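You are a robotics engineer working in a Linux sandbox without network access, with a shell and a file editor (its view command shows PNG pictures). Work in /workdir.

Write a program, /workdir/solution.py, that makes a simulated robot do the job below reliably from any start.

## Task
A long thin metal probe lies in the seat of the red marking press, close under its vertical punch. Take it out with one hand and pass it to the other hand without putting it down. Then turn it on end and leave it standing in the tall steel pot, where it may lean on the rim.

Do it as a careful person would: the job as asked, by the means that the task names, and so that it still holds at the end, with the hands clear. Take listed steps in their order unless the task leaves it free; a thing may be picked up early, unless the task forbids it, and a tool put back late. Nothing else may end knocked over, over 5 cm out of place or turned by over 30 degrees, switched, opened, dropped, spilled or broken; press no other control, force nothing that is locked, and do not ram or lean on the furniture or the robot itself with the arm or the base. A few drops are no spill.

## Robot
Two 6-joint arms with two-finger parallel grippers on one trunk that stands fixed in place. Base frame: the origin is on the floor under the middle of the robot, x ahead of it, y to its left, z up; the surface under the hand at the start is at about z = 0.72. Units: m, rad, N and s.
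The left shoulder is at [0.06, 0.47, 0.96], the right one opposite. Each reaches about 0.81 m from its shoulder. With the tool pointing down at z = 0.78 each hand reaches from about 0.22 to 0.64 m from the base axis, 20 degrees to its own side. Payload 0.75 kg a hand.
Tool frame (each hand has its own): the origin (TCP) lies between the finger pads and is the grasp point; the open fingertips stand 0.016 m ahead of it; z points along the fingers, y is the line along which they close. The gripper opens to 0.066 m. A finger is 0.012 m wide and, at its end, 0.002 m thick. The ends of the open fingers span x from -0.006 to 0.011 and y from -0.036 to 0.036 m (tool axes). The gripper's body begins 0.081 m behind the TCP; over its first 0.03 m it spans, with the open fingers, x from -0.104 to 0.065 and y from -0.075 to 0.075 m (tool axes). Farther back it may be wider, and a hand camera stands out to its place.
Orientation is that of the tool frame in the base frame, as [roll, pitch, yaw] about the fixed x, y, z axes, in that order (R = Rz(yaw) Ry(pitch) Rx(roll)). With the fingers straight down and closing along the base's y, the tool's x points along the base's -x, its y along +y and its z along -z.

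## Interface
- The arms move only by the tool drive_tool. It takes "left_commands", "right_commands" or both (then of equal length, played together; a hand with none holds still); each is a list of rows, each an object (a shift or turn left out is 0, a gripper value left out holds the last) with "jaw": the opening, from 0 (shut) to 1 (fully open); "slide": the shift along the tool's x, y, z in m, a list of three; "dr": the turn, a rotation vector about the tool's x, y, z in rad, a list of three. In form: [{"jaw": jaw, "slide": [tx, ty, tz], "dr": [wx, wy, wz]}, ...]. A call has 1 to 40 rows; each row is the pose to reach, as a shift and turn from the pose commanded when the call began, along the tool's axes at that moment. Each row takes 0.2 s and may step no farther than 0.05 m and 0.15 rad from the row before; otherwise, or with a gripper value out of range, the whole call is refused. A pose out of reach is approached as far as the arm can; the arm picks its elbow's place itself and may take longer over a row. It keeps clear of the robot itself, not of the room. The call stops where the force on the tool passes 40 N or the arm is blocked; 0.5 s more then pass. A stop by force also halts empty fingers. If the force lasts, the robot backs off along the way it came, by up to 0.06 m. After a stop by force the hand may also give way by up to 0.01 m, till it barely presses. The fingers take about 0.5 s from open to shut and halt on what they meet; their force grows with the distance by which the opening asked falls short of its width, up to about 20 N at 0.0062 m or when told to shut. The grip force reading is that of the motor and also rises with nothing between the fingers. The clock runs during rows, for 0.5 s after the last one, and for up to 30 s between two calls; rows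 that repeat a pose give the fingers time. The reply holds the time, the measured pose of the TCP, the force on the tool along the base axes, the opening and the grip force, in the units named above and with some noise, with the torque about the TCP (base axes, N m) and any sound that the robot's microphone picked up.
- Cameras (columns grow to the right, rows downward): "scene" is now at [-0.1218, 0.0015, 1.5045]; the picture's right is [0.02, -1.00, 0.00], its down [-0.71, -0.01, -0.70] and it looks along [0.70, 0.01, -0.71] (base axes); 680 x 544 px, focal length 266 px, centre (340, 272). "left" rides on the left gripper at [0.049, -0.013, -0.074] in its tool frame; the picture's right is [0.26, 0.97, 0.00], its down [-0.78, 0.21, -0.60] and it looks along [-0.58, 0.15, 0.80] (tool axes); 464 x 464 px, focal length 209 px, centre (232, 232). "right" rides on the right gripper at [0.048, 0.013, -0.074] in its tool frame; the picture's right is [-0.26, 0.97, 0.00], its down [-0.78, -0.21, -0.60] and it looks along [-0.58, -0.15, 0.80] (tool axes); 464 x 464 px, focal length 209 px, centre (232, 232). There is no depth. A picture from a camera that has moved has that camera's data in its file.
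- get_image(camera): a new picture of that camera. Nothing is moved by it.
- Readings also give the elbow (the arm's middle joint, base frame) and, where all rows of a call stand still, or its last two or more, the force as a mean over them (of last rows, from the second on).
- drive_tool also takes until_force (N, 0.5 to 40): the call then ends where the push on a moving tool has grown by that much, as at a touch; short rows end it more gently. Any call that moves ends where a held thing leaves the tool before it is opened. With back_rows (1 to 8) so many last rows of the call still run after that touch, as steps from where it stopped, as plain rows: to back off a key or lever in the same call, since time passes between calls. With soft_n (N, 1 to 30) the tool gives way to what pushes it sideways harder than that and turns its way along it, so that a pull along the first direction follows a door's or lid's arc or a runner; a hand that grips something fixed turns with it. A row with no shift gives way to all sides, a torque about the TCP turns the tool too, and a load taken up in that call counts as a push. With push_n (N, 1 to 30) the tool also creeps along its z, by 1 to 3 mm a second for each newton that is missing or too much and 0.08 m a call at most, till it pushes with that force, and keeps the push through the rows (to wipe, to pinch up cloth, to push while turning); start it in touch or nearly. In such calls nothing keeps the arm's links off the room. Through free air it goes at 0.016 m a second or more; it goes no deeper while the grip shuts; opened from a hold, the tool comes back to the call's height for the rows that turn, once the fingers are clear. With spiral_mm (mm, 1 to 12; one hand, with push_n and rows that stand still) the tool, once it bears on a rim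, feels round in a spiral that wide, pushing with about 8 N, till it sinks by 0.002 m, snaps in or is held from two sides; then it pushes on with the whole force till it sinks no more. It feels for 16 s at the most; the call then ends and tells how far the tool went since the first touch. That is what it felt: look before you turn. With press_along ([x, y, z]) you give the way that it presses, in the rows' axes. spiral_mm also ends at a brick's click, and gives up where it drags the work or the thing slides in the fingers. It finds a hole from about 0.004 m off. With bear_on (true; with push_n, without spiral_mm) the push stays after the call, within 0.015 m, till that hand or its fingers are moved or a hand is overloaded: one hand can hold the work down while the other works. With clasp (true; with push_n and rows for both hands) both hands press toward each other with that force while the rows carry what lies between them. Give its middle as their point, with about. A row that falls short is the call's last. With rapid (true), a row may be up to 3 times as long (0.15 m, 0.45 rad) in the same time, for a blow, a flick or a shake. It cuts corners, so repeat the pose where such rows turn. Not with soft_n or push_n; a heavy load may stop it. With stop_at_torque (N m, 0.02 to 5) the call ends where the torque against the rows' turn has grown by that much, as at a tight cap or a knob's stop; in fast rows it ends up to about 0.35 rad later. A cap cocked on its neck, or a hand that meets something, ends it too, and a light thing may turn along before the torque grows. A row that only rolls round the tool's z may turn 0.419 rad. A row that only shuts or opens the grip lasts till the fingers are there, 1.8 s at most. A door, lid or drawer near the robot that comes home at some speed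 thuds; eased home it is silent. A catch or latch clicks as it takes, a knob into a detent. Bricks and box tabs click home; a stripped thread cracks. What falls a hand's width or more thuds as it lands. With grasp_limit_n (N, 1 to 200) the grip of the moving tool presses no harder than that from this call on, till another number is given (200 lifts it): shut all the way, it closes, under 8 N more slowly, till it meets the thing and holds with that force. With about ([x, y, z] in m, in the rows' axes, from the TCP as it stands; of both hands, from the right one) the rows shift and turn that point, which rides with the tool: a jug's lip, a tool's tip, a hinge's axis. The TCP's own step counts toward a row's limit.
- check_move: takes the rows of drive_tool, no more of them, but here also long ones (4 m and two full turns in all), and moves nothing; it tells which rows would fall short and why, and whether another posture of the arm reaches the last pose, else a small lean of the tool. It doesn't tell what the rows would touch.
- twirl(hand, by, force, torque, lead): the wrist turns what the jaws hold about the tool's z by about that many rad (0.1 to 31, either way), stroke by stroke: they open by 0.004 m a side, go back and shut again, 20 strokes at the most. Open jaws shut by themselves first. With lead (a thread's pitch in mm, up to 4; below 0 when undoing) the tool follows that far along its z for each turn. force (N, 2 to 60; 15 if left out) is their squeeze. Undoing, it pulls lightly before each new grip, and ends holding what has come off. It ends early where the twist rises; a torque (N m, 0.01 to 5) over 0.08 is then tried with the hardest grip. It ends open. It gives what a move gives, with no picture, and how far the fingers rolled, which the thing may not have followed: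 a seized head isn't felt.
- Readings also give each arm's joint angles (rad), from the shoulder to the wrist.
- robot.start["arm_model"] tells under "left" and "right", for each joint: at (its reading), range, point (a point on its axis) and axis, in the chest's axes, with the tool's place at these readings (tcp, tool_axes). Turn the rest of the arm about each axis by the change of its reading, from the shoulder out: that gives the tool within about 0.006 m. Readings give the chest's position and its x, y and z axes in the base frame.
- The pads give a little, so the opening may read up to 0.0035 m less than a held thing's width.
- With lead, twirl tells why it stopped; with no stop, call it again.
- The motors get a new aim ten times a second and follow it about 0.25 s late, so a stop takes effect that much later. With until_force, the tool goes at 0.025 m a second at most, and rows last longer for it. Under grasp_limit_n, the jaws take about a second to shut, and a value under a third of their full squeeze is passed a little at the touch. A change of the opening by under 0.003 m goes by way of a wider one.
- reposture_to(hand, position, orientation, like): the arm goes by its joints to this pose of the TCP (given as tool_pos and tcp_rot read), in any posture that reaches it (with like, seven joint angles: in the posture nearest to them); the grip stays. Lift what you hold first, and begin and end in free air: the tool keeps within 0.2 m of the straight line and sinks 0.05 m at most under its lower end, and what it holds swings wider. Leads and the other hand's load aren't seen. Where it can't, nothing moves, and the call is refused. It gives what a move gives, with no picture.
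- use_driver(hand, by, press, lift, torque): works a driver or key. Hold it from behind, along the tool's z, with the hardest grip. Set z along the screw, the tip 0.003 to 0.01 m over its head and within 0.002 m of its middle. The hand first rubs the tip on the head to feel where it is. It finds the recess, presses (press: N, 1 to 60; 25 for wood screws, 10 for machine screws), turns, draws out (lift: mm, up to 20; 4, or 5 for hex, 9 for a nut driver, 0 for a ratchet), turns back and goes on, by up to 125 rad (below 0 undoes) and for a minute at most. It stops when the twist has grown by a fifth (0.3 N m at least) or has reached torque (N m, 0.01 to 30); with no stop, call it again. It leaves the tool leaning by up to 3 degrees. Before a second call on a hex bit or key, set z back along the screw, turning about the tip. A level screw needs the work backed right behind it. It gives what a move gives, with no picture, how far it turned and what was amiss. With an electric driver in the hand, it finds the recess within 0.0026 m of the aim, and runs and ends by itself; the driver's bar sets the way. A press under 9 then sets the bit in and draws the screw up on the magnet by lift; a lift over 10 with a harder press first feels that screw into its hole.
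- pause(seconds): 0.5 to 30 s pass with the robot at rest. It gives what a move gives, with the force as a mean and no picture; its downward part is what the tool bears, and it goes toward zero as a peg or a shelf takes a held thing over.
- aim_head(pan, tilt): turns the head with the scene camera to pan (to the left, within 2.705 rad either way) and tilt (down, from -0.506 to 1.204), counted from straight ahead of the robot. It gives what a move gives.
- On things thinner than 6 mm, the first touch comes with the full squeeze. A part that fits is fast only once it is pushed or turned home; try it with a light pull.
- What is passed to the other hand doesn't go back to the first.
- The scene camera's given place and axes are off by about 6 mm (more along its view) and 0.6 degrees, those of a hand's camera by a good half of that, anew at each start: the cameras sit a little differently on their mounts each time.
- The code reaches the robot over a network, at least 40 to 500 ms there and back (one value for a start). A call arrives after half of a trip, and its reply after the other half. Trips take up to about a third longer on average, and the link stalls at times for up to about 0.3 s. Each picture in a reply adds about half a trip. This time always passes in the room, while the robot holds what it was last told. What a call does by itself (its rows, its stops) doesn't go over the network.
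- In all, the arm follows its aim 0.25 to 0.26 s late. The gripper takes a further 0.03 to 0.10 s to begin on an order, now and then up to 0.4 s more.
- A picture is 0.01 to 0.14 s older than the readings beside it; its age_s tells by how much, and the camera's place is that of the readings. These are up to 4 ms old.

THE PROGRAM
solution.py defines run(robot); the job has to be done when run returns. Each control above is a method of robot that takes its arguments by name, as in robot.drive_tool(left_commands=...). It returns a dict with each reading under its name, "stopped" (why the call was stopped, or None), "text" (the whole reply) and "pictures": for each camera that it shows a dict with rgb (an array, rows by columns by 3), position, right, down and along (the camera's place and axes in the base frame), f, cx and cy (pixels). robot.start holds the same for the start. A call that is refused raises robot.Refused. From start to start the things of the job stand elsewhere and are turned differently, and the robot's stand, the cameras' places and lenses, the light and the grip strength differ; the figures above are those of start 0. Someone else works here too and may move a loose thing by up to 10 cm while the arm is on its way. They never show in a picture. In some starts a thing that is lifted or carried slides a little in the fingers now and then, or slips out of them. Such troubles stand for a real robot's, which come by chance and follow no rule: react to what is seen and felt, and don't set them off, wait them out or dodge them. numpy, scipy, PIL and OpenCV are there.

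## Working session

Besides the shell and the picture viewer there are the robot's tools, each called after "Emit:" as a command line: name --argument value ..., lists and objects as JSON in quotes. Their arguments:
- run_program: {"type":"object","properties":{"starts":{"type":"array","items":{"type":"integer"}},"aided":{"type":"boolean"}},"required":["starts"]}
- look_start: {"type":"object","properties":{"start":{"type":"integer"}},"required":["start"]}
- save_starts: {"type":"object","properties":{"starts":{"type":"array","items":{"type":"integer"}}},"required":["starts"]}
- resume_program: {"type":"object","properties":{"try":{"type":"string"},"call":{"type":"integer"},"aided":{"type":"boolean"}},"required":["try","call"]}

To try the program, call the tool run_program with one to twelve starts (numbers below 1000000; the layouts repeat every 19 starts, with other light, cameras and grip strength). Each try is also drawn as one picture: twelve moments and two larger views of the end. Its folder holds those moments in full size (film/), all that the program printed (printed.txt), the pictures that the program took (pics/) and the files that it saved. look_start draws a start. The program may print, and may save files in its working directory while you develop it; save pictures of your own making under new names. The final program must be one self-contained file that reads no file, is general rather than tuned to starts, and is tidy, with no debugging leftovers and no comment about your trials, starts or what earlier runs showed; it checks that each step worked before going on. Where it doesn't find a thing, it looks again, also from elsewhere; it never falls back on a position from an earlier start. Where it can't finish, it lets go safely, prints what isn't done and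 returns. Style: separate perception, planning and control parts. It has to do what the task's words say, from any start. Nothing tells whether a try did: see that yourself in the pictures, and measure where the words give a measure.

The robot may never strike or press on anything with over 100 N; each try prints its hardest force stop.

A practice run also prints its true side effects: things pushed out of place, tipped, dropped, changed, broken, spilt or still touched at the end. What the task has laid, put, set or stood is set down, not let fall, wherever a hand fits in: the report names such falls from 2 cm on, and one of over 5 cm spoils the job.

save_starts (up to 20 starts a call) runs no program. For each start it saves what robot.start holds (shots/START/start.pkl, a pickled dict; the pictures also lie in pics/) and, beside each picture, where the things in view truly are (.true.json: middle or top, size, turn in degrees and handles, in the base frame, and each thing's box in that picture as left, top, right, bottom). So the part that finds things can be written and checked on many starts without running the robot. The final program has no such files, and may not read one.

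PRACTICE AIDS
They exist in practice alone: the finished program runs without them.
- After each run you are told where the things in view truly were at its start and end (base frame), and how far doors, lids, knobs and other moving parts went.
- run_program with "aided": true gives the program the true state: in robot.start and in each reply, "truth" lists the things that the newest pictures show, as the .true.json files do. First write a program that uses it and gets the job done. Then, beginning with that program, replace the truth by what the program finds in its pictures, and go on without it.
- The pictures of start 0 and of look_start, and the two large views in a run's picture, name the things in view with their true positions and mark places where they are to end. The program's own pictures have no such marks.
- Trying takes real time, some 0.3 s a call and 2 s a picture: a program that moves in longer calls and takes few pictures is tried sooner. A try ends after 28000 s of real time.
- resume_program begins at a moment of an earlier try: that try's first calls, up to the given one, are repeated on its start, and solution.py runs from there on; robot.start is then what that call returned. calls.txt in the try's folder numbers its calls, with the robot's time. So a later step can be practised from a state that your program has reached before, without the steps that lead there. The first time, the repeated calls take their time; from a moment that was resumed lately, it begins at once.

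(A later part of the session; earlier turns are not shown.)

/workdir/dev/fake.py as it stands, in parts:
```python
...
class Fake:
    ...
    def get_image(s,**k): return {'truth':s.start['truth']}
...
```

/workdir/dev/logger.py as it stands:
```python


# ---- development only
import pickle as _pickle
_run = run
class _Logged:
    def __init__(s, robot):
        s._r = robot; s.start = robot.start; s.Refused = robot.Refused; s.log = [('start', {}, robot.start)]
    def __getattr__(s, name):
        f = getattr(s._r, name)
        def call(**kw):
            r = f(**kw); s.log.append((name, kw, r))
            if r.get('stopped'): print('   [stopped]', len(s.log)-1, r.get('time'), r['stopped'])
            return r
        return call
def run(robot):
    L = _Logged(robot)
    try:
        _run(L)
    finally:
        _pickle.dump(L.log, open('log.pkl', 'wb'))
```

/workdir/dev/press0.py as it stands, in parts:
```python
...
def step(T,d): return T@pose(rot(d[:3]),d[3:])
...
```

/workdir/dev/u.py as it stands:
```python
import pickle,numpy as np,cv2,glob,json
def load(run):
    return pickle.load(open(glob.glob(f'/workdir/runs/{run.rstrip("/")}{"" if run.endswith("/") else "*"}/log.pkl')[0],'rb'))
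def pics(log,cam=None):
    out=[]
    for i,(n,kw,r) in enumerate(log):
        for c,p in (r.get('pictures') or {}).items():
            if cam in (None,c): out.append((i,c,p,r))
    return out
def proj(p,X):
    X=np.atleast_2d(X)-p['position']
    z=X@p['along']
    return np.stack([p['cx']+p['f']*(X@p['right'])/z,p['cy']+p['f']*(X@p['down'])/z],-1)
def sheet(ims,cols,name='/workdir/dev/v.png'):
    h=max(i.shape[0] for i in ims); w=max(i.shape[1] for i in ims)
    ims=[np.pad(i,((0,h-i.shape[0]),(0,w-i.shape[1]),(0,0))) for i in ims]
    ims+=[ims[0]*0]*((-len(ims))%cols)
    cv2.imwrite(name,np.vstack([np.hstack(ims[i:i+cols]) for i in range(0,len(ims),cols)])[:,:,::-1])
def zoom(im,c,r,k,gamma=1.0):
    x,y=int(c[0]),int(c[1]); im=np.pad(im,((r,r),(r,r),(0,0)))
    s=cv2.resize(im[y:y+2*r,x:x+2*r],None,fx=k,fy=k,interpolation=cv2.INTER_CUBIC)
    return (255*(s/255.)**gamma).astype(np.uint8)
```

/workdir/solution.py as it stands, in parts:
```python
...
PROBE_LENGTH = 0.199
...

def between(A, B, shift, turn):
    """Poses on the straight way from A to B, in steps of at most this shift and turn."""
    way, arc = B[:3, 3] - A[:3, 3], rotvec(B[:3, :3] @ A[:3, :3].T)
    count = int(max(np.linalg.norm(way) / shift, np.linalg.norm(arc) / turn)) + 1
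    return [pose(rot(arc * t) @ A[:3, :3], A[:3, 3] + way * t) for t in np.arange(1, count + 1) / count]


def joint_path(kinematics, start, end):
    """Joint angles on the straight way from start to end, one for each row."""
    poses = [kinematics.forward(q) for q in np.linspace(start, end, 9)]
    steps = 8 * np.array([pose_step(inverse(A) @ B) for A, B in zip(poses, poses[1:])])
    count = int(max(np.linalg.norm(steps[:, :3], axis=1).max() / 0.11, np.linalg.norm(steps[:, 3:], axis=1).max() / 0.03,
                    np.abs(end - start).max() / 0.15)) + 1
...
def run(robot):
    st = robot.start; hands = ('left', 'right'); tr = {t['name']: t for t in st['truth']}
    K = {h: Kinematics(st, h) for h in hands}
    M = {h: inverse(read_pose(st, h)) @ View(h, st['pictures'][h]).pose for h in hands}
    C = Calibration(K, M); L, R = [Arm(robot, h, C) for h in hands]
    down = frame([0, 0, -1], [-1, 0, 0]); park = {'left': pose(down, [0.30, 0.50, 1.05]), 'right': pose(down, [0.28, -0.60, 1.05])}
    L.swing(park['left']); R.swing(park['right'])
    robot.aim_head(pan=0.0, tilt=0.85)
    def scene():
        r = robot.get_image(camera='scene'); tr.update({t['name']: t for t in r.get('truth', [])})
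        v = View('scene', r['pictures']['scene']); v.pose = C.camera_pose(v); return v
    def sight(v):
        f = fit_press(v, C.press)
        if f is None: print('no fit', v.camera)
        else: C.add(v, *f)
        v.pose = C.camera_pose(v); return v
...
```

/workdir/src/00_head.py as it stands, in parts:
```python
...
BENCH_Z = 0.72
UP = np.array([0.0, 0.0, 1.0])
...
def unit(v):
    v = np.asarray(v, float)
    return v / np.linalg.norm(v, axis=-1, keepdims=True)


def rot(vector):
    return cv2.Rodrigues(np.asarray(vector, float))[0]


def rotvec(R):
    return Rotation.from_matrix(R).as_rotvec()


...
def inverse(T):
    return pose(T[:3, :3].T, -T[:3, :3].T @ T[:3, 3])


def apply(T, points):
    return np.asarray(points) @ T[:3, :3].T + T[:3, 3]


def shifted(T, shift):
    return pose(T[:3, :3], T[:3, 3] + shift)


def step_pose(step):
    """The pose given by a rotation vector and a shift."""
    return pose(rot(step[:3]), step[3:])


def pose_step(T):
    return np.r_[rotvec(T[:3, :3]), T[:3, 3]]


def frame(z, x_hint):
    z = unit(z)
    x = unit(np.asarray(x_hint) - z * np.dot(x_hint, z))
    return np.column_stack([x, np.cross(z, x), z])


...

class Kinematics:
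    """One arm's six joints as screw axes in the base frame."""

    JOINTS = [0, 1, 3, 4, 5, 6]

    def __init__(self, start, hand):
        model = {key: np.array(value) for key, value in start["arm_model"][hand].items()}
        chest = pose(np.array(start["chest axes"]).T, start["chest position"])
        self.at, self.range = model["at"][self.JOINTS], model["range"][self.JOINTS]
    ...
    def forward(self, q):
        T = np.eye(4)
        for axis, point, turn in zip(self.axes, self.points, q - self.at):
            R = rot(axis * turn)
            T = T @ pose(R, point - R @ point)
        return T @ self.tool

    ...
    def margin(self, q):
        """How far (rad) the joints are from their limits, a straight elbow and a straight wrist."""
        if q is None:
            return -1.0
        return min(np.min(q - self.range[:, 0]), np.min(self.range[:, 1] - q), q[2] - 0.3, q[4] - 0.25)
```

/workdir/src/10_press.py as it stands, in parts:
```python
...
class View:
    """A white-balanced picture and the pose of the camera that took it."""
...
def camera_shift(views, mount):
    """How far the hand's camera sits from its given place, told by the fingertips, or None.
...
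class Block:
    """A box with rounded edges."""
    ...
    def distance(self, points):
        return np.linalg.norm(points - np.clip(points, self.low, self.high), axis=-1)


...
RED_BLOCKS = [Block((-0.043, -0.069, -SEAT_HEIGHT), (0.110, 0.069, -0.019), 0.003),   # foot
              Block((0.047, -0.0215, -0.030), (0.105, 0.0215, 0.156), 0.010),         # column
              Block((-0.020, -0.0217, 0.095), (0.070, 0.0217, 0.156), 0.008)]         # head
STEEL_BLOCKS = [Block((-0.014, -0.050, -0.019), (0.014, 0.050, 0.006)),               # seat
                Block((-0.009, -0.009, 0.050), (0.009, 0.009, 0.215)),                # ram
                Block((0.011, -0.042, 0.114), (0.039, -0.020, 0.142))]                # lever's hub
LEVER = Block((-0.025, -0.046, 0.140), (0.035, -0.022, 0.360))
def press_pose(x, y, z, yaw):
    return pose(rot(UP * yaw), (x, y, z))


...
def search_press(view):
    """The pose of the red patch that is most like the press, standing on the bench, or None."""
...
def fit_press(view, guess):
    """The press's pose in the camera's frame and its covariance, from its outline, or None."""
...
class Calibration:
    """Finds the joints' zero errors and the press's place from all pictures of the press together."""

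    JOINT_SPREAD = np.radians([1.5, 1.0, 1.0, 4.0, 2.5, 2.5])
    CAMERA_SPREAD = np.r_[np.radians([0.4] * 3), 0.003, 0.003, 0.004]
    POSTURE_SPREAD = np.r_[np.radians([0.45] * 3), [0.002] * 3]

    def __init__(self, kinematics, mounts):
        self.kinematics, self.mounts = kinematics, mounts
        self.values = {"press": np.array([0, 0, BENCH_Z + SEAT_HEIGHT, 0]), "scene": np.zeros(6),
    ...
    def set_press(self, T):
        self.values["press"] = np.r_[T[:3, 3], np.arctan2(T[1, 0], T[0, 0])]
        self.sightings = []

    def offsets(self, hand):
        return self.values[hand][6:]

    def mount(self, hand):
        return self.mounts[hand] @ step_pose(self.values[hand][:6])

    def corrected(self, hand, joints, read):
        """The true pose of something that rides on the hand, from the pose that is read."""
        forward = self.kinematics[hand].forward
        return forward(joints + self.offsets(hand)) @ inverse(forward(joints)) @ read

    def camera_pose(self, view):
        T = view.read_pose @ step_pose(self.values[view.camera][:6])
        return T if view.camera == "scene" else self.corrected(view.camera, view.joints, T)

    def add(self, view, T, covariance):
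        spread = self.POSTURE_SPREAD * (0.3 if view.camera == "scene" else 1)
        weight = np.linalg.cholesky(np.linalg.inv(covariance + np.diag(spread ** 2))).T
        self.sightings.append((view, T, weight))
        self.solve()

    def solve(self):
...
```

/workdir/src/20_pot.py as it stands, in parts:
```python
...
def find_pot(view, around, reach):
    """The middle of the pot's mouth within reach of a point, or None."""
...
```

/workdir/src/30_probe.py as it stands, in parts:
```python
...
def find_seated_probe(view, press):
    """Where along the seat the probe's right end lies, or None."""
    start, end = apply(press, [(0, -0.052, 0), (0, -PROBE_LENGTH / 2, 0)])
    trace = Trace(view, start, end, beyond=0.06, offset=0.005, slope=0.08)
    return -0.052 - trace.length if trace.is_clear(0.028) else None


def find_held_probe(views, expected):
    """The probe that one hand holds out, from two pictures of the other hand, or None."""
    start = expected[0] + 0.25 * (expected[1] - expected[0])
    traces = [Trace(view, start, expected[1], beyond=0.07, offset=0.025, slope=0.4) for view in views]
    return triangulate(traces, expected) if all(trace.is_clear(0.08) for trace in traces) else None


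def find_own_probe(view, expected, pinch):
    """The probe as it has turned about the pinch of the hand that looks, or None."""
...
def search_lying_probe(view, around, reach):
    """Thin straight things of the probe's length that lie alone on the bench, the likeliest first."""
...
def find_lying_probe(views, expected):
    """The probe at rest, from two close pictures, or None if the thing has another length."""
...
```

```bash
cd /workdir && python - <<'EOF'
p='/workdir/src/00_head.py'; s=open(p).read()
s=s.replace('''class Kinematics:''','''def between(A, B, shift, turn):
    """Poses on the straight way from A to B, in steps of at most this shift and turn."""
    way, arc = B[:3, 3] - A[:3, 3], rotvec(B[:3, :3] @ A[:3, :3].T)
    count = int(max(np.linalg.norm(way) / shift, np.linalg.norm(arc) / turn)) + 1
    return [pose(rot(arc * t) @ A[:3, :3], A[:3, 3] + way * t) for t in np.arange(1, count + 1) / count]


def read_pose(readings, hand):
    return pose(Rotation.from_euler("xyz", readings[hand + "_tcp_rot"]).as_matrix(), readings[hand + "_tool_pos"])


class Kinematics:''')
s=s.rstrip('\n')+'''

    def ease(self, poses):
        """The least margin at any of these tool poses."""
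        return min(self.margin(self.solve(T)) for T in poses)

    def path(self, start, end):
        """Joint angles on the straight way from start to end, one set for each row of a move."""
        poses = [self.forward(q) for q in np.linspace(start, end, 9)]
        steps = 8 * np.array([pose_step(inverse(A) @ B) for A, B in zip(poses, poses[1:])])
        turn, shift = (np.linalg.norm(part, axis=1).max() for part in (steps[:, :3], steps[:, 3:]))
        count = int(max(turn / 0.11, shift / 0.03, np.abs(end - start).max() / 0.15)) + 1
        return list(np.linspace(start, end, count + 1)[1:])


'''
open(p,'w').write(s)
EOF
cat > src/40_plan.py <<'EOF'
# ======================================================================================
# Planning
# ======================================================================================

PINCH = np.array([0.002, 0.0, 0.003])       # where the probe is to cross the pads
FINGERTIP = np.array([-0.001, 0.0, 0.0155])
HANDOVER_SLANT, HANDOVER_OVERLAP, HANDOVER_Z = 0.3, 0.035, 0.94
TRAVEL_Z = 0.885                            # above all loose things on the bench
HAND_POINTS = np.array([(0, y, z) for y, z in ((0, 0.016), (-0.03, 0), (0.03, 0), (-0.05, -0.04), (0.05, -0.04))]
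                       + [(0.075, 0, -0.06), (0, 0, -0.22)]
                       + list(itertools.product((-0.104, -0.05, 0, 0.065), (-0.06, 0, 0.06), (-0.081, -0.12))))


def backed(T, distance, rise=0.0):
    return shifted(T, UP * rise - T[:3, 2] * distance)


def level(direction):
    return unit(direction * (1, 1, 0))


def rest_pose(kinematics, waist=None):
    """The hand drawn in, pointing down; at the arm's outer side, it leaves the bench in view."""
    if waist is None:
        waist = -0.35
    return kinematics.forward(np.array([waist, -0.35, 1.97, 0.0, 1.55, 0.0]))


def clearance(poses, hold, press, pot):
    """The least distance of the hand, and of the probe if it holds it, from the press and the pot."""
    shape = HAND_POINTS if hold is None else np.vstack([HAND_POINTS, np.linspace(*hold, 8)])
    points = np.vstack([apply(T, shape) for T in poses])
    near_press = apply(inverse(press), points)
    pot_block = Block(pot - (0.033, 0.033, POT_HEIGHT), pot + (0.033, 0.033, 0))
    return min([block.distance(near_press).min() for block in RED_BLOCKS + STEEL_BLOCKS + [LEVER]]
               + [pot_block.distance(points).min()])


def plan_route(kinematics, start, goal, hold, press, pot):
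    """Poses to swing through to the goal: straight if that is clear, else higher or drawn in."""
    shape = HAND_POINTS if hold is None else np.vstack([HAND_POINTS, hold])

    def lowest(poses):
        return min(apply(T, shape)[:, 2].min() for T in poses)

    def safety(route):
        if kinematics.ease(route[:-1] + [rest_pose(kinematics)]) < 0:
            return -1.0
        stops = [kinematics.solve(T) for T in [start] + route]
        poses = [kinematics.forward(q) for a, b in zip(stops, stops[1:]) for q in kinematics.path(a, b)]
        floor = min(TRAVEL_Z, lowest([start, goal]))
        return min(clearance(poses, hold, press, pot) - 0.025, lowest(poses) - floor + 0.005, 0)

    drawn_in = [rest_pose(kinematics, kinematics.solve(T)[0]) for T in (start, goal)]
    routes = [[goal], [shifted(start, UP * 0.06), goal], [shifted(start, UP * 0.12), backed(goal, 0.04, 0.03), goal],
              [drawn_in[0], goal], drawn_in + [goal]]
    return routes[0] if safety(routes[0]) == 0 else max(routes, key=safety)


def looking_pose(mount, eye, target, roll):
    """The tool pose that puts its camera at the eye, with the target in the middle of the picture."""
    along = unit(target - eye)
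    down = unit(UP - along * along[2])
    return pose(np.column_stack([np.cross(down, along), down, along]) @ rot(UP * roll), eye) @ inverse(mount)


def press_viewpoints(hand, kinematics, mount, press):
    """Poses that show the press with the wrist turned in different ways."""
    target = apply(press, (0.02, 0, 0.04))
    ahead = level(target - kinematics.shoulder)
    left = np.cross(UP, ahead)
    if hand == "right":
        eyes = [(target - 0.26 * ahead + 0.02 * left + 0.22 * UP, 0.4),
                (target - 0.22 * ahead - 0.12 * left + 0.20 * UP, -0.7)]
    else:
        eyes = [(kinematics.shoulder + far * ahead + side * left + 0.13 * UP, roll)
                for far, side, roll in ((0.46, -0.02, 0.6), (0.49, 0.0, -0.4), (0.51, 0.05, -1.4))]
    poses = [looking_pose(mount, eye, target, roll) for eye, roll in eyes]
    return [T for T in poses if kinematics.ease([T]) > 0.05]


def pointing_pose(kinematics, target, distance, swerve, tilts, press, pot):
    """A pose that points the fingers at the target from above, swerved to one side, or None."""
    out = rot(UP * swerve) @ level(target - kinematics.shoulder)
    for tilt in tilts:
        R = frame(np.sin(tilt) * out - np.cos(tilt) * UP, -level(target - kinematics.shoulder))
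        T = backed(pose(R, target), distance)
        if kinematics.ease([T]) > 0.1 and clearance([T], None, press, pot) > 0.025:
            return T
    return None


def pinch_pose(probe, overlap, slant, roll, pinch=PINCH):
    """The tool pose that takes the probe at the overlap from its first end.

    The probe leaves the fingers at the slant toward the camera's side; at roll 0 that is the top.
    """
    along = unit(probe[1] - probe[0])
    R = frame(along, UP) @ rot(UP * roll) @ rot((0, -slant, 0))
    return pose(R, probe[0] + overlap * along - R @ pinch)


def hold_of(T, probe):
    """The probe in the frame of a tool that shuts on it at this pose."""
    return apply(inverse(T), probe) * (1, 0, 1)


def pinch_point(hold):
    along = unit(hold[1] - hold[0])
    return hold[0] + along * ((PINCH - hold[0]) @ along)


def placing_pose(hold, first_end, R):
    """The tool pose that puts the held probe's first end there and its length along R's z."""
    return pose(R, first_end) @ inverse(pose(frame(hold[1] - hold[0], np.cross((0, 1, 0), hold[1] - hold[0])), hold[0]))


def plan_take_out(kinematics, probe):
    """Overlap, slant and roll for the end of the probe that sticks out of the seat."""
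    def score(grasp):
        T = pinch_pose(probe, *grasp)
        return min(0.15, kinematics.ease([T, backed(T, 0.1)])) + 0.05 * grasp[2] - 0.05 * abs(grasp[1] - 0.78)

    return max(itertools.product([0.018], np.radians(range(30, 60, 5)), -np.radians(range(0, 40, 5))), key=score)


def plan_pick_up(kinematics, probe, press, pot):
    """The lying probe with the end to take first, and the pose that takes it with the fingertips."""
    def score(option):
        _, T, slant = option
        ease = kinematics.ease([T, backed(T, 0.03, 0.17)])
        room = clearance([T, shifted(T, UP * 0.08)], None, press, pot)
        return min(ease, 0.4) + 20 * min(ease - 0.03, 0) + 40 * min(room - 0.015, 0) - 0.2 * slant

    options = [(ends, pinch_pose(ends, overlap, slant, 0, FINGERTIP), slant) for ends in (probe, probe[::-1])
               for overlap in (0.04, 0.025, 0.055) for slant in np.radians([58, 68, 80, 95, 110, 125])]
    best = max(options, key=score)
    return best[:2] if score(best) > -0.6 else None


def plan_offer(kinematics, hold, press, pot):
    """The right hand's pose for the handover, over the free bench between the press and the pot."""
    def option(share, roll):
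        middle = np.r_[(front + share * (pot - front))[:2], HANDOVER_Z]
        probe = middle + np.outer((-0.5, 0.5), (0, PROBE_LENGTH, 0))
        T = placing_pose(hold, probe[0], frame((0, 1, 0), UP) @ rot(UP * roll))
        taking = [pinch_pose(probe[::-1], overlap, HANDOVER_SLANT, turn)
                  for overlap, turn in ((HANDOVER_OVERLAP, -0.3), (-0.05, -0.3), (-0.05, 0.5))]
        ease = min(kinematics["right"].ease([T, backed(T, 0.08)]), kinematics["left"].ease(taking))
        room = clearance([T], None, press, pot)
        return ease + min(np.linalg.norm((middle - pot)[:2]), 0.22) + 10 * min(room - 0.03, 0), T

    front = apply(press, (-0.26, 0.04, 0))
    options = itertools.product(np.linspace(0, 0.7, 8), np.radians([-15, 0, 15, 30, 50]))
    return max((option(*choice) for choice in options), key=lambda scored: scored[0])[1]


class Insertion:
    """The tool's poses that stand the held probe in the pot, its top leaning toward a heading.

    With sense 1 the camera's side of the hand faces that way too, with -1 it faces away.
    """

    def __init__(self, hold, pot, heading, sense):
        self.hold, self.heading, self.sense = hold, heading, sense
        out = rot(UP * heading)[:, 0]
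        steep, aside = np.radians(23), np.cross(UP, out)
        back = np.sin(steep) * out + np.cos(steep) * UP
        self.arrival = self.pose(pot + 0.09 * back + 0.05 * aside, steep)
        self.beside = self.pose(pot + 0.035 * back + 0.05 * aside, steep)
        self.above = self.pose(pot + 0.02 * UP, steep)
        self.descent = [self.pose(pot - depth * (UP + out * np.tan(lean) / 2), lean)
                        for depth, lean in ((0, steep), (0.04, np.radians(19)), (POT_DEPTH - 0.02, np.radians(16)))]
        self.standing = shifted(self.descent[-1], -UP * 0.02)
        self.away = backed(self.standing, 0.07, 0.04)

    def pose(self, foot, lean):
        R = rot(UP * self.heading) @ rot((0, lean, 0)) @ frame(-UP, (self.sense, 0, 0))
        return placing_pose(self.hold, foot - R[:, 2] * PROBE_LENGTH, R)

    def score(self, kinematics):
        tilt = np.arccos(-self.standing[2, 2])
        ease = kinematics.ease([self.arrival, self.beside, self.above, self.standing, self.away])
        return min(ease, 0.7) + 5 * min(ease - 0.1, 0) - 0.6 * abs(tilt - 0.65)


def plan_insertion(kinematics, hold, pot):
    options = [Insertion(hold, pot, heading, sense) for heading in np.radians(range(0, 360, 15)) for sense in (1, -1)]
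    return max(options, key=lambda insertion: insertion.score(kinematics))


EOF
cat > src/50_arm.py <<'EOF'
# ======================================================================================
# Control
# ======================================================================================

class Setback(Exception):
    """A step went wrong and may be tried again."""


class Link:
    """The robot and its latest readings."""

    def __init__(self, robot):
        self.robot, self.readings = robot, robot.start

    def call(self, control, **arguments):
        try:
            self.readings = getattr(self.robot, control)(**arguments)
        except self.robot.Refused as refusal:
            raise Setback(f"a move was refused: {refusal}")
        return self.readings["stopped"]

    def picture(self, camera):
        return self.robot.get_image(camera=camera)["pictures"][camera]


class Arm:
    """Moves one hand to true poses, making up for the joints' zero errors, sag and friction."""

    FRICTION = np.array([0.002, 0.019, 0.007, 0.004, 0.004, 0.003])
    OPEN = 0.066

    def __init__(self, link, hand, calibration):
        self.link, self.hand, self.calibration = link, hand, calibration
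        self.kinematics = calibration.kinematics[hand]
        self.hold = None    # the probe in the tool's frame
        self.forget_aim()

    def forget_aim(self):
        self.aim, self.sense = read_pose(self.link.readings, self.hand), np.zeros(6)

    @property
    def joints(self):
        return np.array(self.link.readings[self.hand + "_joint angles"])[Kinematics.JOINTS]

    @property
    def true_joints(self):
        return self.joints + self.calibration.offsets(self.hand)

    @property
    def pose(self):
        return self.calibration.corrected(self.hand, self.joints, read_pose(self.link.readings, self.hand))

    @property
    def opening(self):
        return self.link.readings[self.hand + "_grip_width"]

    @property
    def feels_probe(self):
        return 0.0008 < self.opening < 0.007

    def reach(self, T):
        q = self.kinematics.solve(T)
        if self.kinematics.margin(q) < -0.15:
            raise Setback(f"a pose is out of the {self.hand} arm's reach")
        return q

    def drive(self, rows, **options):
        """Play the rows and tell whether they ended early at a touch that was asked for."""
        aim = self.aim @ step_pose(np.r_[rows[-1].get("dr", (0, 0, 0)), rows[-1].get("slide", (0, 0, 0))])
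        stopped = self.link.call("drive_tool", **{self.hand + "_commands": rows}, **options)
        self.aim = aim
        if stopped or "push_n" in options:
            self.forget_aim()
        if self.hold is not None and not self.feels_probe:
            self.hold = None
            raise Setback(f"the probe slipped out of the {self.hand} hand")
        if stopped and "until_force" not in options:
            raise Setback(f"the {self.hand} arm was stopped: {stopped}")
        return bool(stopped)

    def follow(self, path, **options):
        """Go through a list of true joint angles, each joint led by its friction."""
        before = self.true_joints
        lead = self.reach(self.aim) - before - self.FRICTION * self.sense
        aims = [self.aim]
        for q in path:
            moving = np.abs(q - before) > 0.002
            self.sense = np.where(moving, np.sign(q - before), self.sense)
            before = np.where(moving, q, before)
            aims += between(aims[-1], self.kinematics.forward(q + lead + self.FRICTION * self.sense), 0.045, 0.14)
        aims = aims[1:] + aims[-1:]
        for first in range(0, len(aims), 20):
            steps = [pose_step(inverse(self.aim) @ aim) for aim in aims[first:first + 20]]
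            if self.drive([{"dr": step[:3].tolist(), "slide": step[3:].tolist()} for step in steps], **options):
                return True
        return False

    def swing(self, *poses):
        """Go through free air, straight by the joints."""
        path = [self.true_joints]
        for T in poses:
            path += self.kinematics.path(path[-1], self.reach(T))
        self.follow(path[1:])

    def glide(self, *poses, step=0.015, **options):
        """Go in straight lines."""
        path = [self.pose]
        for T in poses:
            path += between(path[-1], T, step, 5 * step)
        return self.follow([self.reach(T) for T in path[1:]], **options)

    def settle(self, T, point=PINCH, tolerance=0.002):
        """Correct the pose until a point of the tool is where it should be."""
        for _ in range(4):
            if np.linalg.norm(apply(self.pose, point) - apply(T, point)) > tolerance:
                self.follow([self.reach(T)])

    def open(self, width=OPEN):
        self.hold = None
        self.drive([{"jaw": width / self.OPEN}] * 2)

    def shut_on(self, probe, **options):
        hold = hold_of(self.pose, probe)
        self.drive([{"jaw": 0.0}] * 3, **options)
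        if not self.feels_probe:
            raise Setback(f"the {self.hand} hand missed the probe")
        self.hold = hold

    def bear_down(self):
        """Lower the hand until it bears lightly on what is under it."""
        self.drive([{"slide": [0, 0, 0]}] * 12, push_n=2, press_along=(-self.pose[2, :3]).tolist())

    def look(self):
        view = View(self.hand, self.link.picture(self.hand), self.joints, self.opening > 0.06)
        view.pose = self.calibration.camera_pose(view)
        return view


EOF
cat > src/60_job.py <<'EOF'
class Job:
    """The steps of the job, each checked, and what to do when one of them goes wrong."""

    HEAD_AIMS = [(0.0, 0.85), (-0.35, 0.75), (0.35, 0.75)]

    def __init__(self, robot):
        start, hands = robot.start, ("left", "right")
        self.link = Link(robot)
        self.kinematics = {hand: Kinematics(start, hand) for hand in hands}
        mounts = {hand: inverse(read_pose(start, hand)) @ View(hand, start["pictures"][hand]).pose for hand in hands}
        self.calibration = Calibration(self.kinematics, mounts)
        self.left, self.right = (Arm(self.link, hand, self.calibration) for hand in hands)
        self.pot = None
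        self.scene_error = np.zeros(3)      # where the left camera sees the pot, less where the head sees it
        self.surveyed = self.taken = self.passed = self.done = False

    @property
    def press(self):
        return self.calibration.press

    def run(self):
        for _ in range(8):
            try:
                self.advance()
                return
            except Setback as setback:
                print(f"Setback: {setback}.")
                self.step_back()
        self.give_up()

    def advance(self):
        if not self.surveyed:
            self.survey()
        if not self.passed:
            if self.right.hold is None and not self.take_out():
                self.pick_up(self.right)
            self.hand_over()
        if self.left.hold is None and not self.probe_stands():
            self.pick_up(self.left)
        if self.left.hold is not None:
            self.put_in_pot()
            if not self.probe_stands():
                raise Setback("the probe is not seen standing in the pot")
        self.done = True
        self.rest(self.left)
        print("Done: the probe was passed from the right hand to the left and stands in the pot.")

    # ---- Moving and looking

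    def travel(self, arm, T):
        arm.reach(T)
        arm.swing(*plan_route(arm.kinematics, arm.pose, T, arm.hold, self.press, self.pot))

    def rest(self, arm):
        if arm.hold is None and np.abs(arm.true_joints - arm.reach(rest_pose(arm.kinematics))).max() > 0.1:
            self.travel(arm, rest_pose(arm.kinematics))

    def scene(self):
        view = View("scene", self.link.picture("scene"))
        view.pose = self.calibration.camera_pose(view)
        return view

    def scenes(self):
        """Pictures of the head's camera, turned another way for each."""
        for pan, tilt in self.HEAD_AIMS:
            self.link.call("aim_head", pan=pan, tilt=tilt)
            yield self.scene()

    def looks_at(self, arm, target, distance, swerves, tilts):
        """Pictures of a hand that points at the target from several sides."""
        for swerve in swerves:
            T = pointing_pose(arm.kinematics, target, distance, swerve, tilts, self.press, self.pot)
            if T is not None:
                self.travel(arm, T)
                yield arm.look()

    def sight_press(self, view):
        fit = fit_press(view, self.press)
        if fit is not None:
            self.calibration.add(view, *fit)
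            view.pose = self.calibration.camera_pose(view)
        return fit is not None

    def find_pot_from_head(self):
        for view in self.scenes():
            pot = find_pot(view, np.array([0.55, 0.0]), 0.6) if self.pot is None else find_pot(view, self.pot, 0.15)
            if pot is not None:
                return pot + self.scene_error
        raise Setback("the pot is not found")

    # ---- The steps

    def survey(self):
        """Find the press and the pot, and learn from their pictures where the hands truly are."""
        for arm in self.left, self.right:
            arm.swing(rest_pose(arm.kinematics, arm.joints[0]), rest_pose(arm.kinematics))
        for view in self.scenes():
            press = search_press(view)
            if press is not None:
                self.calibration.set_press(press)
                if self.sight_press(view):
                    break
        else:
            raise Setback("the press is not found")
        self.pot = None
        self.pot = self.find_pot_from_head()
        self.calibrate(self.left)
        self.rest(self.left)
        self.calibrate(self.right)
        self.surveyed = True

    def calibrate(self, arm):
        views = []
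        for T in press_viewpoints(arm.hand, arm.kinematics, self.calibration.mount(arm.hand), self.press):
            self.travel(arm, T)
            views.append(arm.look())
        self.calibration.measure_mount(arm.hand, views)
        sighted = 0
        for view in views:
            view.pose = self.calibration.camera_pose(view)
            sighted += self.sight_press(view)
        if arm is self.right and not sighted:
            raise Setback("the right hand does not see the press")

    def take_out(self):
        """Take the probe from the seat by its right end; False if it does not lie there."""
        def probe(end):
            return apply(self.press, [(0, end, 0), (0, end + PROBE_LENGTH, 0)])

        arm, end = self.right, -PROBE_LENGTH / 2
        grasp = plan_take_out(arm.kinematics, probe(end))
        self.travel(arm, backed(pinch_pose(probe(end), *grasp), 0.10, 0.08))
        self.sight_press(arm.look())
        for back, rise in (0.08, 0.02), (0.05, 0.04):
            arm.glide(backed(pinch_pose(probe(-PROBE_LENGTH / 2), *grasp), back, rise))
            view = arm.look()
            self.sight_press(view)
            end = find_seated_probe(view, self.press)
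            if end is not None:
                break
        else:
            arm.glide(backed(arm.pose, 0.05, 0.08))
            return False
        end = min(end, -0.095) if end < -0.09 else end
        T = pinch_pose(probe(min(end, -0.095)), *grasp)
        arm.open(0.03)
        arm.glide(backed(T, 0.03))
        arm.settle(backed(T, 0.03), tolerance=0.004)
        arm.glide(T, step=0.008)
        arm.settle(T)
        arm.shut_on(probe(end))
        self.taken = True
        lifted, (back, left) = shifted(T, UP * 0.017), self.press[:3, :2].T
        arm.glide(lifted, step=0.006)
        arm.settle(lifted, arm.hold.mean(0), 0.005)
        arm.glide(shifted(lifted, -0.05 * back - 0.015 * left), step=0.01)
        arm.glide(shifted(lifted, -0.14 * back - 0.015 * left + 0.14 * UP), step=0.025)
        return True

    def hand_over(self):
        left, right = self.left, self.right
        probe, roll = self.offer()
        T = pinch_pose(probe, HANDOVER_OVERLAP, HANDOVER_SLANT, roll)
        left.glide(pinch_pose(probe, -0.02, HANDOVER_SLANT, roll), T)
        probe = apply(right.pose, right.hold)[::-1]
        left.settle(pinch_pose(probe, HANDOVER_OVERLAP, HANDOVER_SLANT, roll))
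        left.shut_on(apply(right.pose, right.hold)[::-1])
        right.open()
        self.passed = True
        right.glide(backed(right.pose, 0.07, 0.01))
        self.rest(right)
        self.check_hold(left.look())

    def offer(self):
        """Hold the probe out and measure it with the left camera: its ends, and the left hand's roll."""
        left, right = self.left, self.right
        for rolls in (0.5, -0.3), (0.7, -0.1), (0.2, -0.6), (0.5, -0.3):
            self.travel(right, plan_offer(self.kinematics, right.hold, self.press, self.pot))
            views = []
            for roll in rolls:
                self.travel(left, pinch_pose(apply(right.pose, right.hold)[::-1], -0.05, HANDOVER_SLANT, roll))
                views.append(left.look())
            expected = apply(right.pose, right.hold)
            probe = find_held_probe(views, expected)
            if probe is not None:
                right.hold = apply(inverse(right.pose), probe)
                if np.linalg.norm(probe[1] - expected[1]) < 0.03:
                    return probe[::-1], rolls[-1]
            left.glide(backed(left.pose, 0.04))
        raise Setback("the left hand does not see the probe")

    def check_hold(self, view):
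        """Follow the probe if it has turned in the left hand's fingers."""
        arm = self.left
        probe = find_own_probe(view, apply(arm.pose, arm.hold), apply(arm.pose, pinch_point(arm.hold)))
        if probe is not None:
            arm.hold = apply(inverse(arm.pose), probe)

    def track_pot(self, reach):
        """Look for the pot with the left camera, else from the head, and tell how far it has moved."""
        view, before = self.left.look(), self.pot
        pot = find_pot(view, self.pot, reach)
        self.pot = self.find_pot_from_head() if pot is None else pot
        return view, np.linalg.norm(self.pot - before)

    def put_in_pot(self):
        arm = self.left
        self.pot = self.find_pot_from_head()
        plan = plan_insertion(arm.kinematics, arm.hold, self.pot)
        self.travel(arm, plan.arrival)
        for _ in range(6):
            arm.glide(plan.beside)
            view, moved = self.track_pot(0.13)
            self.check_hold(view)
            if moved > 0.03:
                arm.glide(plan.arrival)
                plan = plan_insertion(arm.kinematics, arm.hold, self.pot)
                self.travel(arm, plan.arrival)
                continue
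            plan = Insertion(arm.hold, self.pot, plan.heading, plan.sense)
            arm.glide(plan.above)
            arm.settle(plan.above, arm.hold[1], 0.004)
            if self.track_pot(0.13)[1] < 0.012:
                break
            plan = Insertion(arm.hold, self.pot, plan.heading, plan.sense)
        else:
            raise Setback("the pot does not stay in place")
        plan = Insertion(arm.hold, self.pot, plan.heading, plan.sense)
        arm.glide(*plan.descent, step=0.01)
        arm.glide(plan.standing, step=0.005)
        arm.open()
        arm.glide(backed(arm.pose, 0.04), plan.away)

    def probe_stands(self):
        self.rest(self.right)
        views = list(self.looks_at(self.left, self.pot + UP * 0.02, 0.2, (-0.9, 0.9), (0.7, 0.9, 1.1, 0.5)))
        return True

    def pick_up(self, arm):
        """Find the probe where it has fallen and take it by one end with the fingertips."""
        probe = self.find_fallen(arm)
        plan = plan_pick_up(arm.kinematics, probe, self.press, self.pot)
        if plan is None:
            raise Setback(f"the {arm.hand} hand cannot get at the probe")
        probe, T = plan
        self.travel(arm, backed(T, 0.03, 0.17))
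        arm.open(0.028)
        arm.glide(shifted(T, UP * 0.06), shifted(T, UP * 0.012))
        arm.settle(shifted(T, UP * 0.012), FINGERTIP, 0.003)
        arm.bear_down()
        arm.shut_on(probe + UP * (arm.pose[2, 3] - T[2, 3] + 0.0015))
        self.taken = True
        arm.glide(shifted(arm.pose, UP * 0.04), backed(T, 0.0, 0.19), step=0.012)

    def find_fallen(self, arm):
        def overviews():
            yield self.scene(), middle, 0.45
            for share in 0.0, 1.0:
                spot = middle + (share - 0.5) * 0.6 * (self.pot - self.press[:3, 3]) * (1, 1, 0)
                for view in self.looks_at(arm, spot, 0.3, [0.0], (0.1, 0.4, 0.7)):
                    yield view, spot, 0.3

        self.rest(self.left)
        self.rest(self.right)
        middle = np.r_[(apply(self.press, (-0.1, 0, 0)) + self.pot)[:2] / 2, BENCH_Z]
        for overview in overviews():
            for guess in search_lying_probe(*overview):
                views = list(self.looks_at(arm, guess.mean(0), 0.22, (-0.9, 0.9), (0.35, 0.55, 0.75)))
                probe = find_lying_probe(views, guess) if len(views) == 2 else None
                if probe is not None:
                    return probe
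        raise Setback("the probe is not found")

    # ---- When things go wrong

    def step_back(self):
        """Draw the hands back from whatever they are at."""
        for arm in self.left, self.right:
            try:
                if arm.hold is None:
                    if arm.opening < 0.02:
                        arm.open(0.03)
                    if arm.pose[2, 3] < 1.0:
                        arm.glide(backed(arm.pose, 0.07, 0.03))
                    arm.open()
                elif arm is self.left:
                    arm.glide(shifted(arm.pose, UP * max(0.0, TRAVEL_Z - apply(arm.pose, arm.hold)[1, 2])))
            except Setback as setback:
                print(f"Setback: {setback}.")

    def give_up(self):
        print("Not done.")


def run(robot):
    Job(robot).run()
EOF
python - <<'EOF'
p='/workdir/src/10_press.py'; s=open(p).read()
s=s.replace('''    def add(self, view, T, covariance):''','''    def measure_mount(self, hand, views):
        shift = camera_shift(views, self.mounts[hand]) if views else None
        if shift is not None:
            self.shifts[hand] = self.values[hand][3:6] = shift

    def add(self, view, T, covariance):''')
open(p,'w').write(s.rstrip('\n')+'\n\n\n')
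EOF
cat > build.sh <<'EOF'
#!/bin/sh
cd /workdir && cat src/*.py "$@" > solution.py && python -c "import solution"
EOF
chmod +x build.sh; ./build.sh dev/logger.py
cat > dev/t16.py <<'EOF'
from d import *
# offline check of the plans on all layouts
for k in range(19):
    st=pickle.load(open(f'/workdir/shots/{k}/start.pkl','rb')); tr={t['name']:t for t in json.load(open(f'/workdir/shots/{k}/pics/000_scene.true.json'))['things']}
    for c in ('left','right'): tr.update({t['name']:t for t in json.load(open(f'/workdir/shots/{k}/pics/000_{c}.true.json'))['things']})
    K={h:Kinematics(st,h) for h in('left','right')}; M={h:inverse(read_pose(st,h))@View(h,st['pictures'][h]).pose for h in K}
    W=press_pose(*tr['metal probe']['centre'],np.radians(tr['metal probe']['yaw']+90)); pot=np.array(tr['steel pot']['centre'])+UP*0.055
    out=[]; cur={}
    def go(h,T,hold=None):
        r=plan_route(K[h],cur[h],T,hold,W,pot); qs=[K[h].solve(x) for x in [cur[h]]+r]; P=[K[h].forward(q) for a,b in zip(qs,qs[1:]) for q in K[h].path(a,b)]
        sh=HAND_POINTS if hold is None else np.vstack([HAND_POINTS,hold])
        out.append(f'{h[0]}{len(r)}/{clearance(P,hold,W,pot)*100:.0f}/{min(apply(x,sh)[:,2].min() for x in P)*100:.0f}'); cur[h]=T
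    for h in K:
        q=K[h].solve(read_pose(st,h)); qs=[q,K[h].solve(rest_pose(K[h],q[0])),K[h].solve(rest_pose(K[h]))]
        out.append(f'{clearance([K[h].forward(q) for a,b in zip(qs,qs[1:]) for q in K[h].path(a,b)],None,W,pot)*100:.0f}'); cur[h]=rest_pose(K[h])
    for h in K:
        for T in press_viewpoints(h,K[h],M[h],W): go(h,T)
    go('left',rest_pose(K['left']))
    pr=apply(W,[[0,-.0995,0],[0,.0995,0]]); g=plan_take_out(K['right'],pr); T=pinch_pose(pr,*g); go('right',backed(T,.1,.08)); hold=hold_of(T,pr)
    cur['right']=shifted(T,-0.14*W[:3,0]-0.015*W[:3,1]+0.157*UP); out.append(f'e{K["right"].ease([T,cur["right"]]):.2f}')
    O=plan_offer(K,hold,W,pot); go('right',O,hold); pr=apply(O,hold)[::-1]; go('left',pinch_pose(pr,-.05,.3,.5)); go('left',pinch_pose(pr,-.05,.3,-.3))
    cur['left']=pinch_pose(pr,.035,.3,-.3); hold=hold_of(cur['left'],pr); cur['right']=backed(O,.07,.01); go('right',rest_pose(K['right']))
    I=plan_insertion(K['left'],hold,pot); go('left',I.arrival,hold); out.append(f'h{np.degrees(I.heading):.0f},{I.sense},e{K["left"].ease([I.arrival,I.beside,I.above,I.standing,I.away]):.2f}'); cur['left']=I.away
    for sw in (-.9,.9):
        T=pointing_pose(K['left'],pot+UP*.02,.2,sw,(0.7,0.9,1.1,0.5),W,pot)
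        if T is None: out.append('None')
        else: go('left',T)
    go('left',rest_pose(K['left']))
    print(k,*out)
print(rest_pose(K['left'])[:3,3],rest_pose(K['right'])[:3,3])
EOF
cd dev; python t16.py
```

```text
0 26 11 l1/20/102 l1/18/101 l1/18/101 r1/6/95 r1/4/93 l1/18/101 r1/3/89 e0.16 r1/10/90 l1/6/84 l1/4/85 r1/16/99 l1/3/86 h90,1,e0.68 l1/15/97 l1/12/94 l1/17/99
1 21 19 l1/21/103 l1/28/102 l1/24/101 r1/7/95 r1/4/93 l1/21/102 r3/3/90 e0.15 r1/4/91 l1/1/84 l2/2/85 r1/8/99 l3/6/87 h210,1,e0.65 l1/12/94 l1/13/94 l1/17/99
2 19 13 l1/20/103 l1/19/101 l1/18/101 r1/6/95 r1/4/93 l1/19/102 r1/4/88 e0.17 r1/9/89 l1/9/84 l1/9/85 r1/13/99 l1/3/86 h75,1,e0.71 l1/15/98 l1/12/94 l1/17/99
3 36 36 l1/29/103 l1/27/101 l1/22/101 r1/6/95 r1/5/93 l1/22/102 r1/6/89 e0.04 r1/4/90 l1/10/84 l1/10/85 r1/7/98 l2/8/86 h165,1,e0.39 l1/12/94 l1/9/89 l1/17/96
4 21 14 l1/21/103 l1/23/102 l1/20/102 r1/7/95 r1/5/93 l1/20/102 r2/3/90 e0.15 r2/5/90 l1/6/84 l1/6/85 r1/6/96 l1/3/86 h75,1,e0.67 l1/15/97 l1/13/94 l1/17/99
5 22 19 l1/21/103 l1/28/102 l1/24/101 r1/7/95 r1/4/93 l1/21/102 r3/3/90 e0.15 r1/5/91 l1/3/84 l1/3/85 r1/9/99 l3/9/87 h210,1,e0.63 l1/12/94 l1/13/94 l1/17/99
6 37 36 l1/29/103 l1/27/101 l1/22/101 r1/6/95 r1/5/93 l1/22/102 r1/6/89 e0.04 r1/4/90 l1/10/84 l1/9/85 r1/7/98 l2/8/86 h165,1,e0.43 l1/14/97 l1/12/95 l1/18/99
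7 22 14 l1/21/103 l1/24/102 l1/21/101 r1/7/95 r1/4/93 l1/21/102 r3/3/90 e0.20 r1/3/89 l1/2/84 l2/2/85 r1/7/96 l1/3/86 h75,1,e0.66 l1/15/97 l1/13/94 l1/16/99
8 23 35 l1/20/103 l1/22/101 l1/20/101 r1/6/95 r1/4/93 l1/19/102 r1/4/88 e0.17 r1/9/89 l1/3/84 l1/3/85 r1/12/100 l1/3/86 h90,1,e0.74 l1/15/97 l1/12/94 l1/17/99
9 25 29 l1/21/103 l1/22/102 l1/20/101 r1/7/95 r1/4/93 l1/20/102 r3/3/90 e0.16 r1/8/90 l1/4/84 l1/4/85 r1/13/100 l1/4/86 h75,1,e0.69 l1/15/98 l1/13/94 l1/17/99
10 26 36 l1/21/102 l1/24/101 l1/22/101 r1/6/95 r1/4/93 l1/20/101 r1/3/89 e0.16 r1/8/90 l1/5/84 l1/2/85 r1/10/98 l1/7/86 h90,1,e0.63 l1/15/98 l1/13/94 l1/17/99
11 28 21 l1/20/103 l1/19/102 l1/19/101 r1/7/95 r1/4/93 l1/19/102 r3/3/90 e0.16 r1/8/90 l1/9/84 l1/10/85 r1/12/100 l1/4/86 h75,1,e0.71 l1/15/98 l1/12/94 l1/17/99
12 23 12 l1/20/103 l1/19/101 l1/18/101 r1/6/95 r1/4/93 l1/19/102 r2/5/90 e0.24 r1/4/90 l1/10/84 l1/10/85 r1/8/98 l1/4/86 h75,1,e0.67 l1/15/98 l1/12/94 l1/17/99
13 20 35 l1/20/103 l1/21/101 l1/20/101 r1/6/95 r1/4/93 l1/20/102 r1/4/88 e0.17 r1/9/89 l1/3/84 l1/3/85 r1/13/99 l1/3/86 h90,1,e0.64 l1/15/97 l1/13/94 l1/17/99
14 19 26 l1/20/103 l1/18/101 l1/18/101 r1/6/95 r1/4/93 l1/19/102 r1/4/88 e0.17 r1/9/89 l1/10/84 l1/10/85 r1/13/99 l1/6/86 h75,1,e0.73 l1/15/98 l1/12/94 l1/17/99
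15 20 12 l1/20/102 l1/20/101 l1/21/101 r1/6/95 r1/4/93 l1/22/101 r1/3/89 e0.16 r1/8/89 l1/7/84 l1/7/85 r1/11/96 l1/4/86 h75,1,e0.65 l1/15/97 l1/13/94 l1/17/99
16 19 29 l1/20/103 l1/20/102 l1/19/102 r1/7/95 r1/4/93 l1/19/102 r3/3/90 e0.16 r1/7/90 l1/9/84 l1/10/85 r1/10/100 l1/3/86 h75,1,e0.72 l1/15/98 l1/12/94 l1/17/99
17 21 35 l1/20/103 l1/20/101 l1/20/101 r1/6/95 r1/4/93 l1/20/102 r1/4/88 e0.17 r1/10/89 l1/9/84 l1/8/85 r1/15/99 l1/4/86 h75,1,e0.71 l1/15/98 l1/13/94 l1/17/99
18 22 14 l1/20/102 l1/22/101 l1/21/101 r1/6/95 r1/4/93 l1/21/101 r1/3/89 e0.16 r1/8/89 l1/2/84 l2/2/85 r1/9/96 l1/3/86 h75,1,e0.61 l1/15/98 l1/13/94 l1/17/99
[0.292 0.555 1.048] [ 0.292 -0.555  1.048]
```

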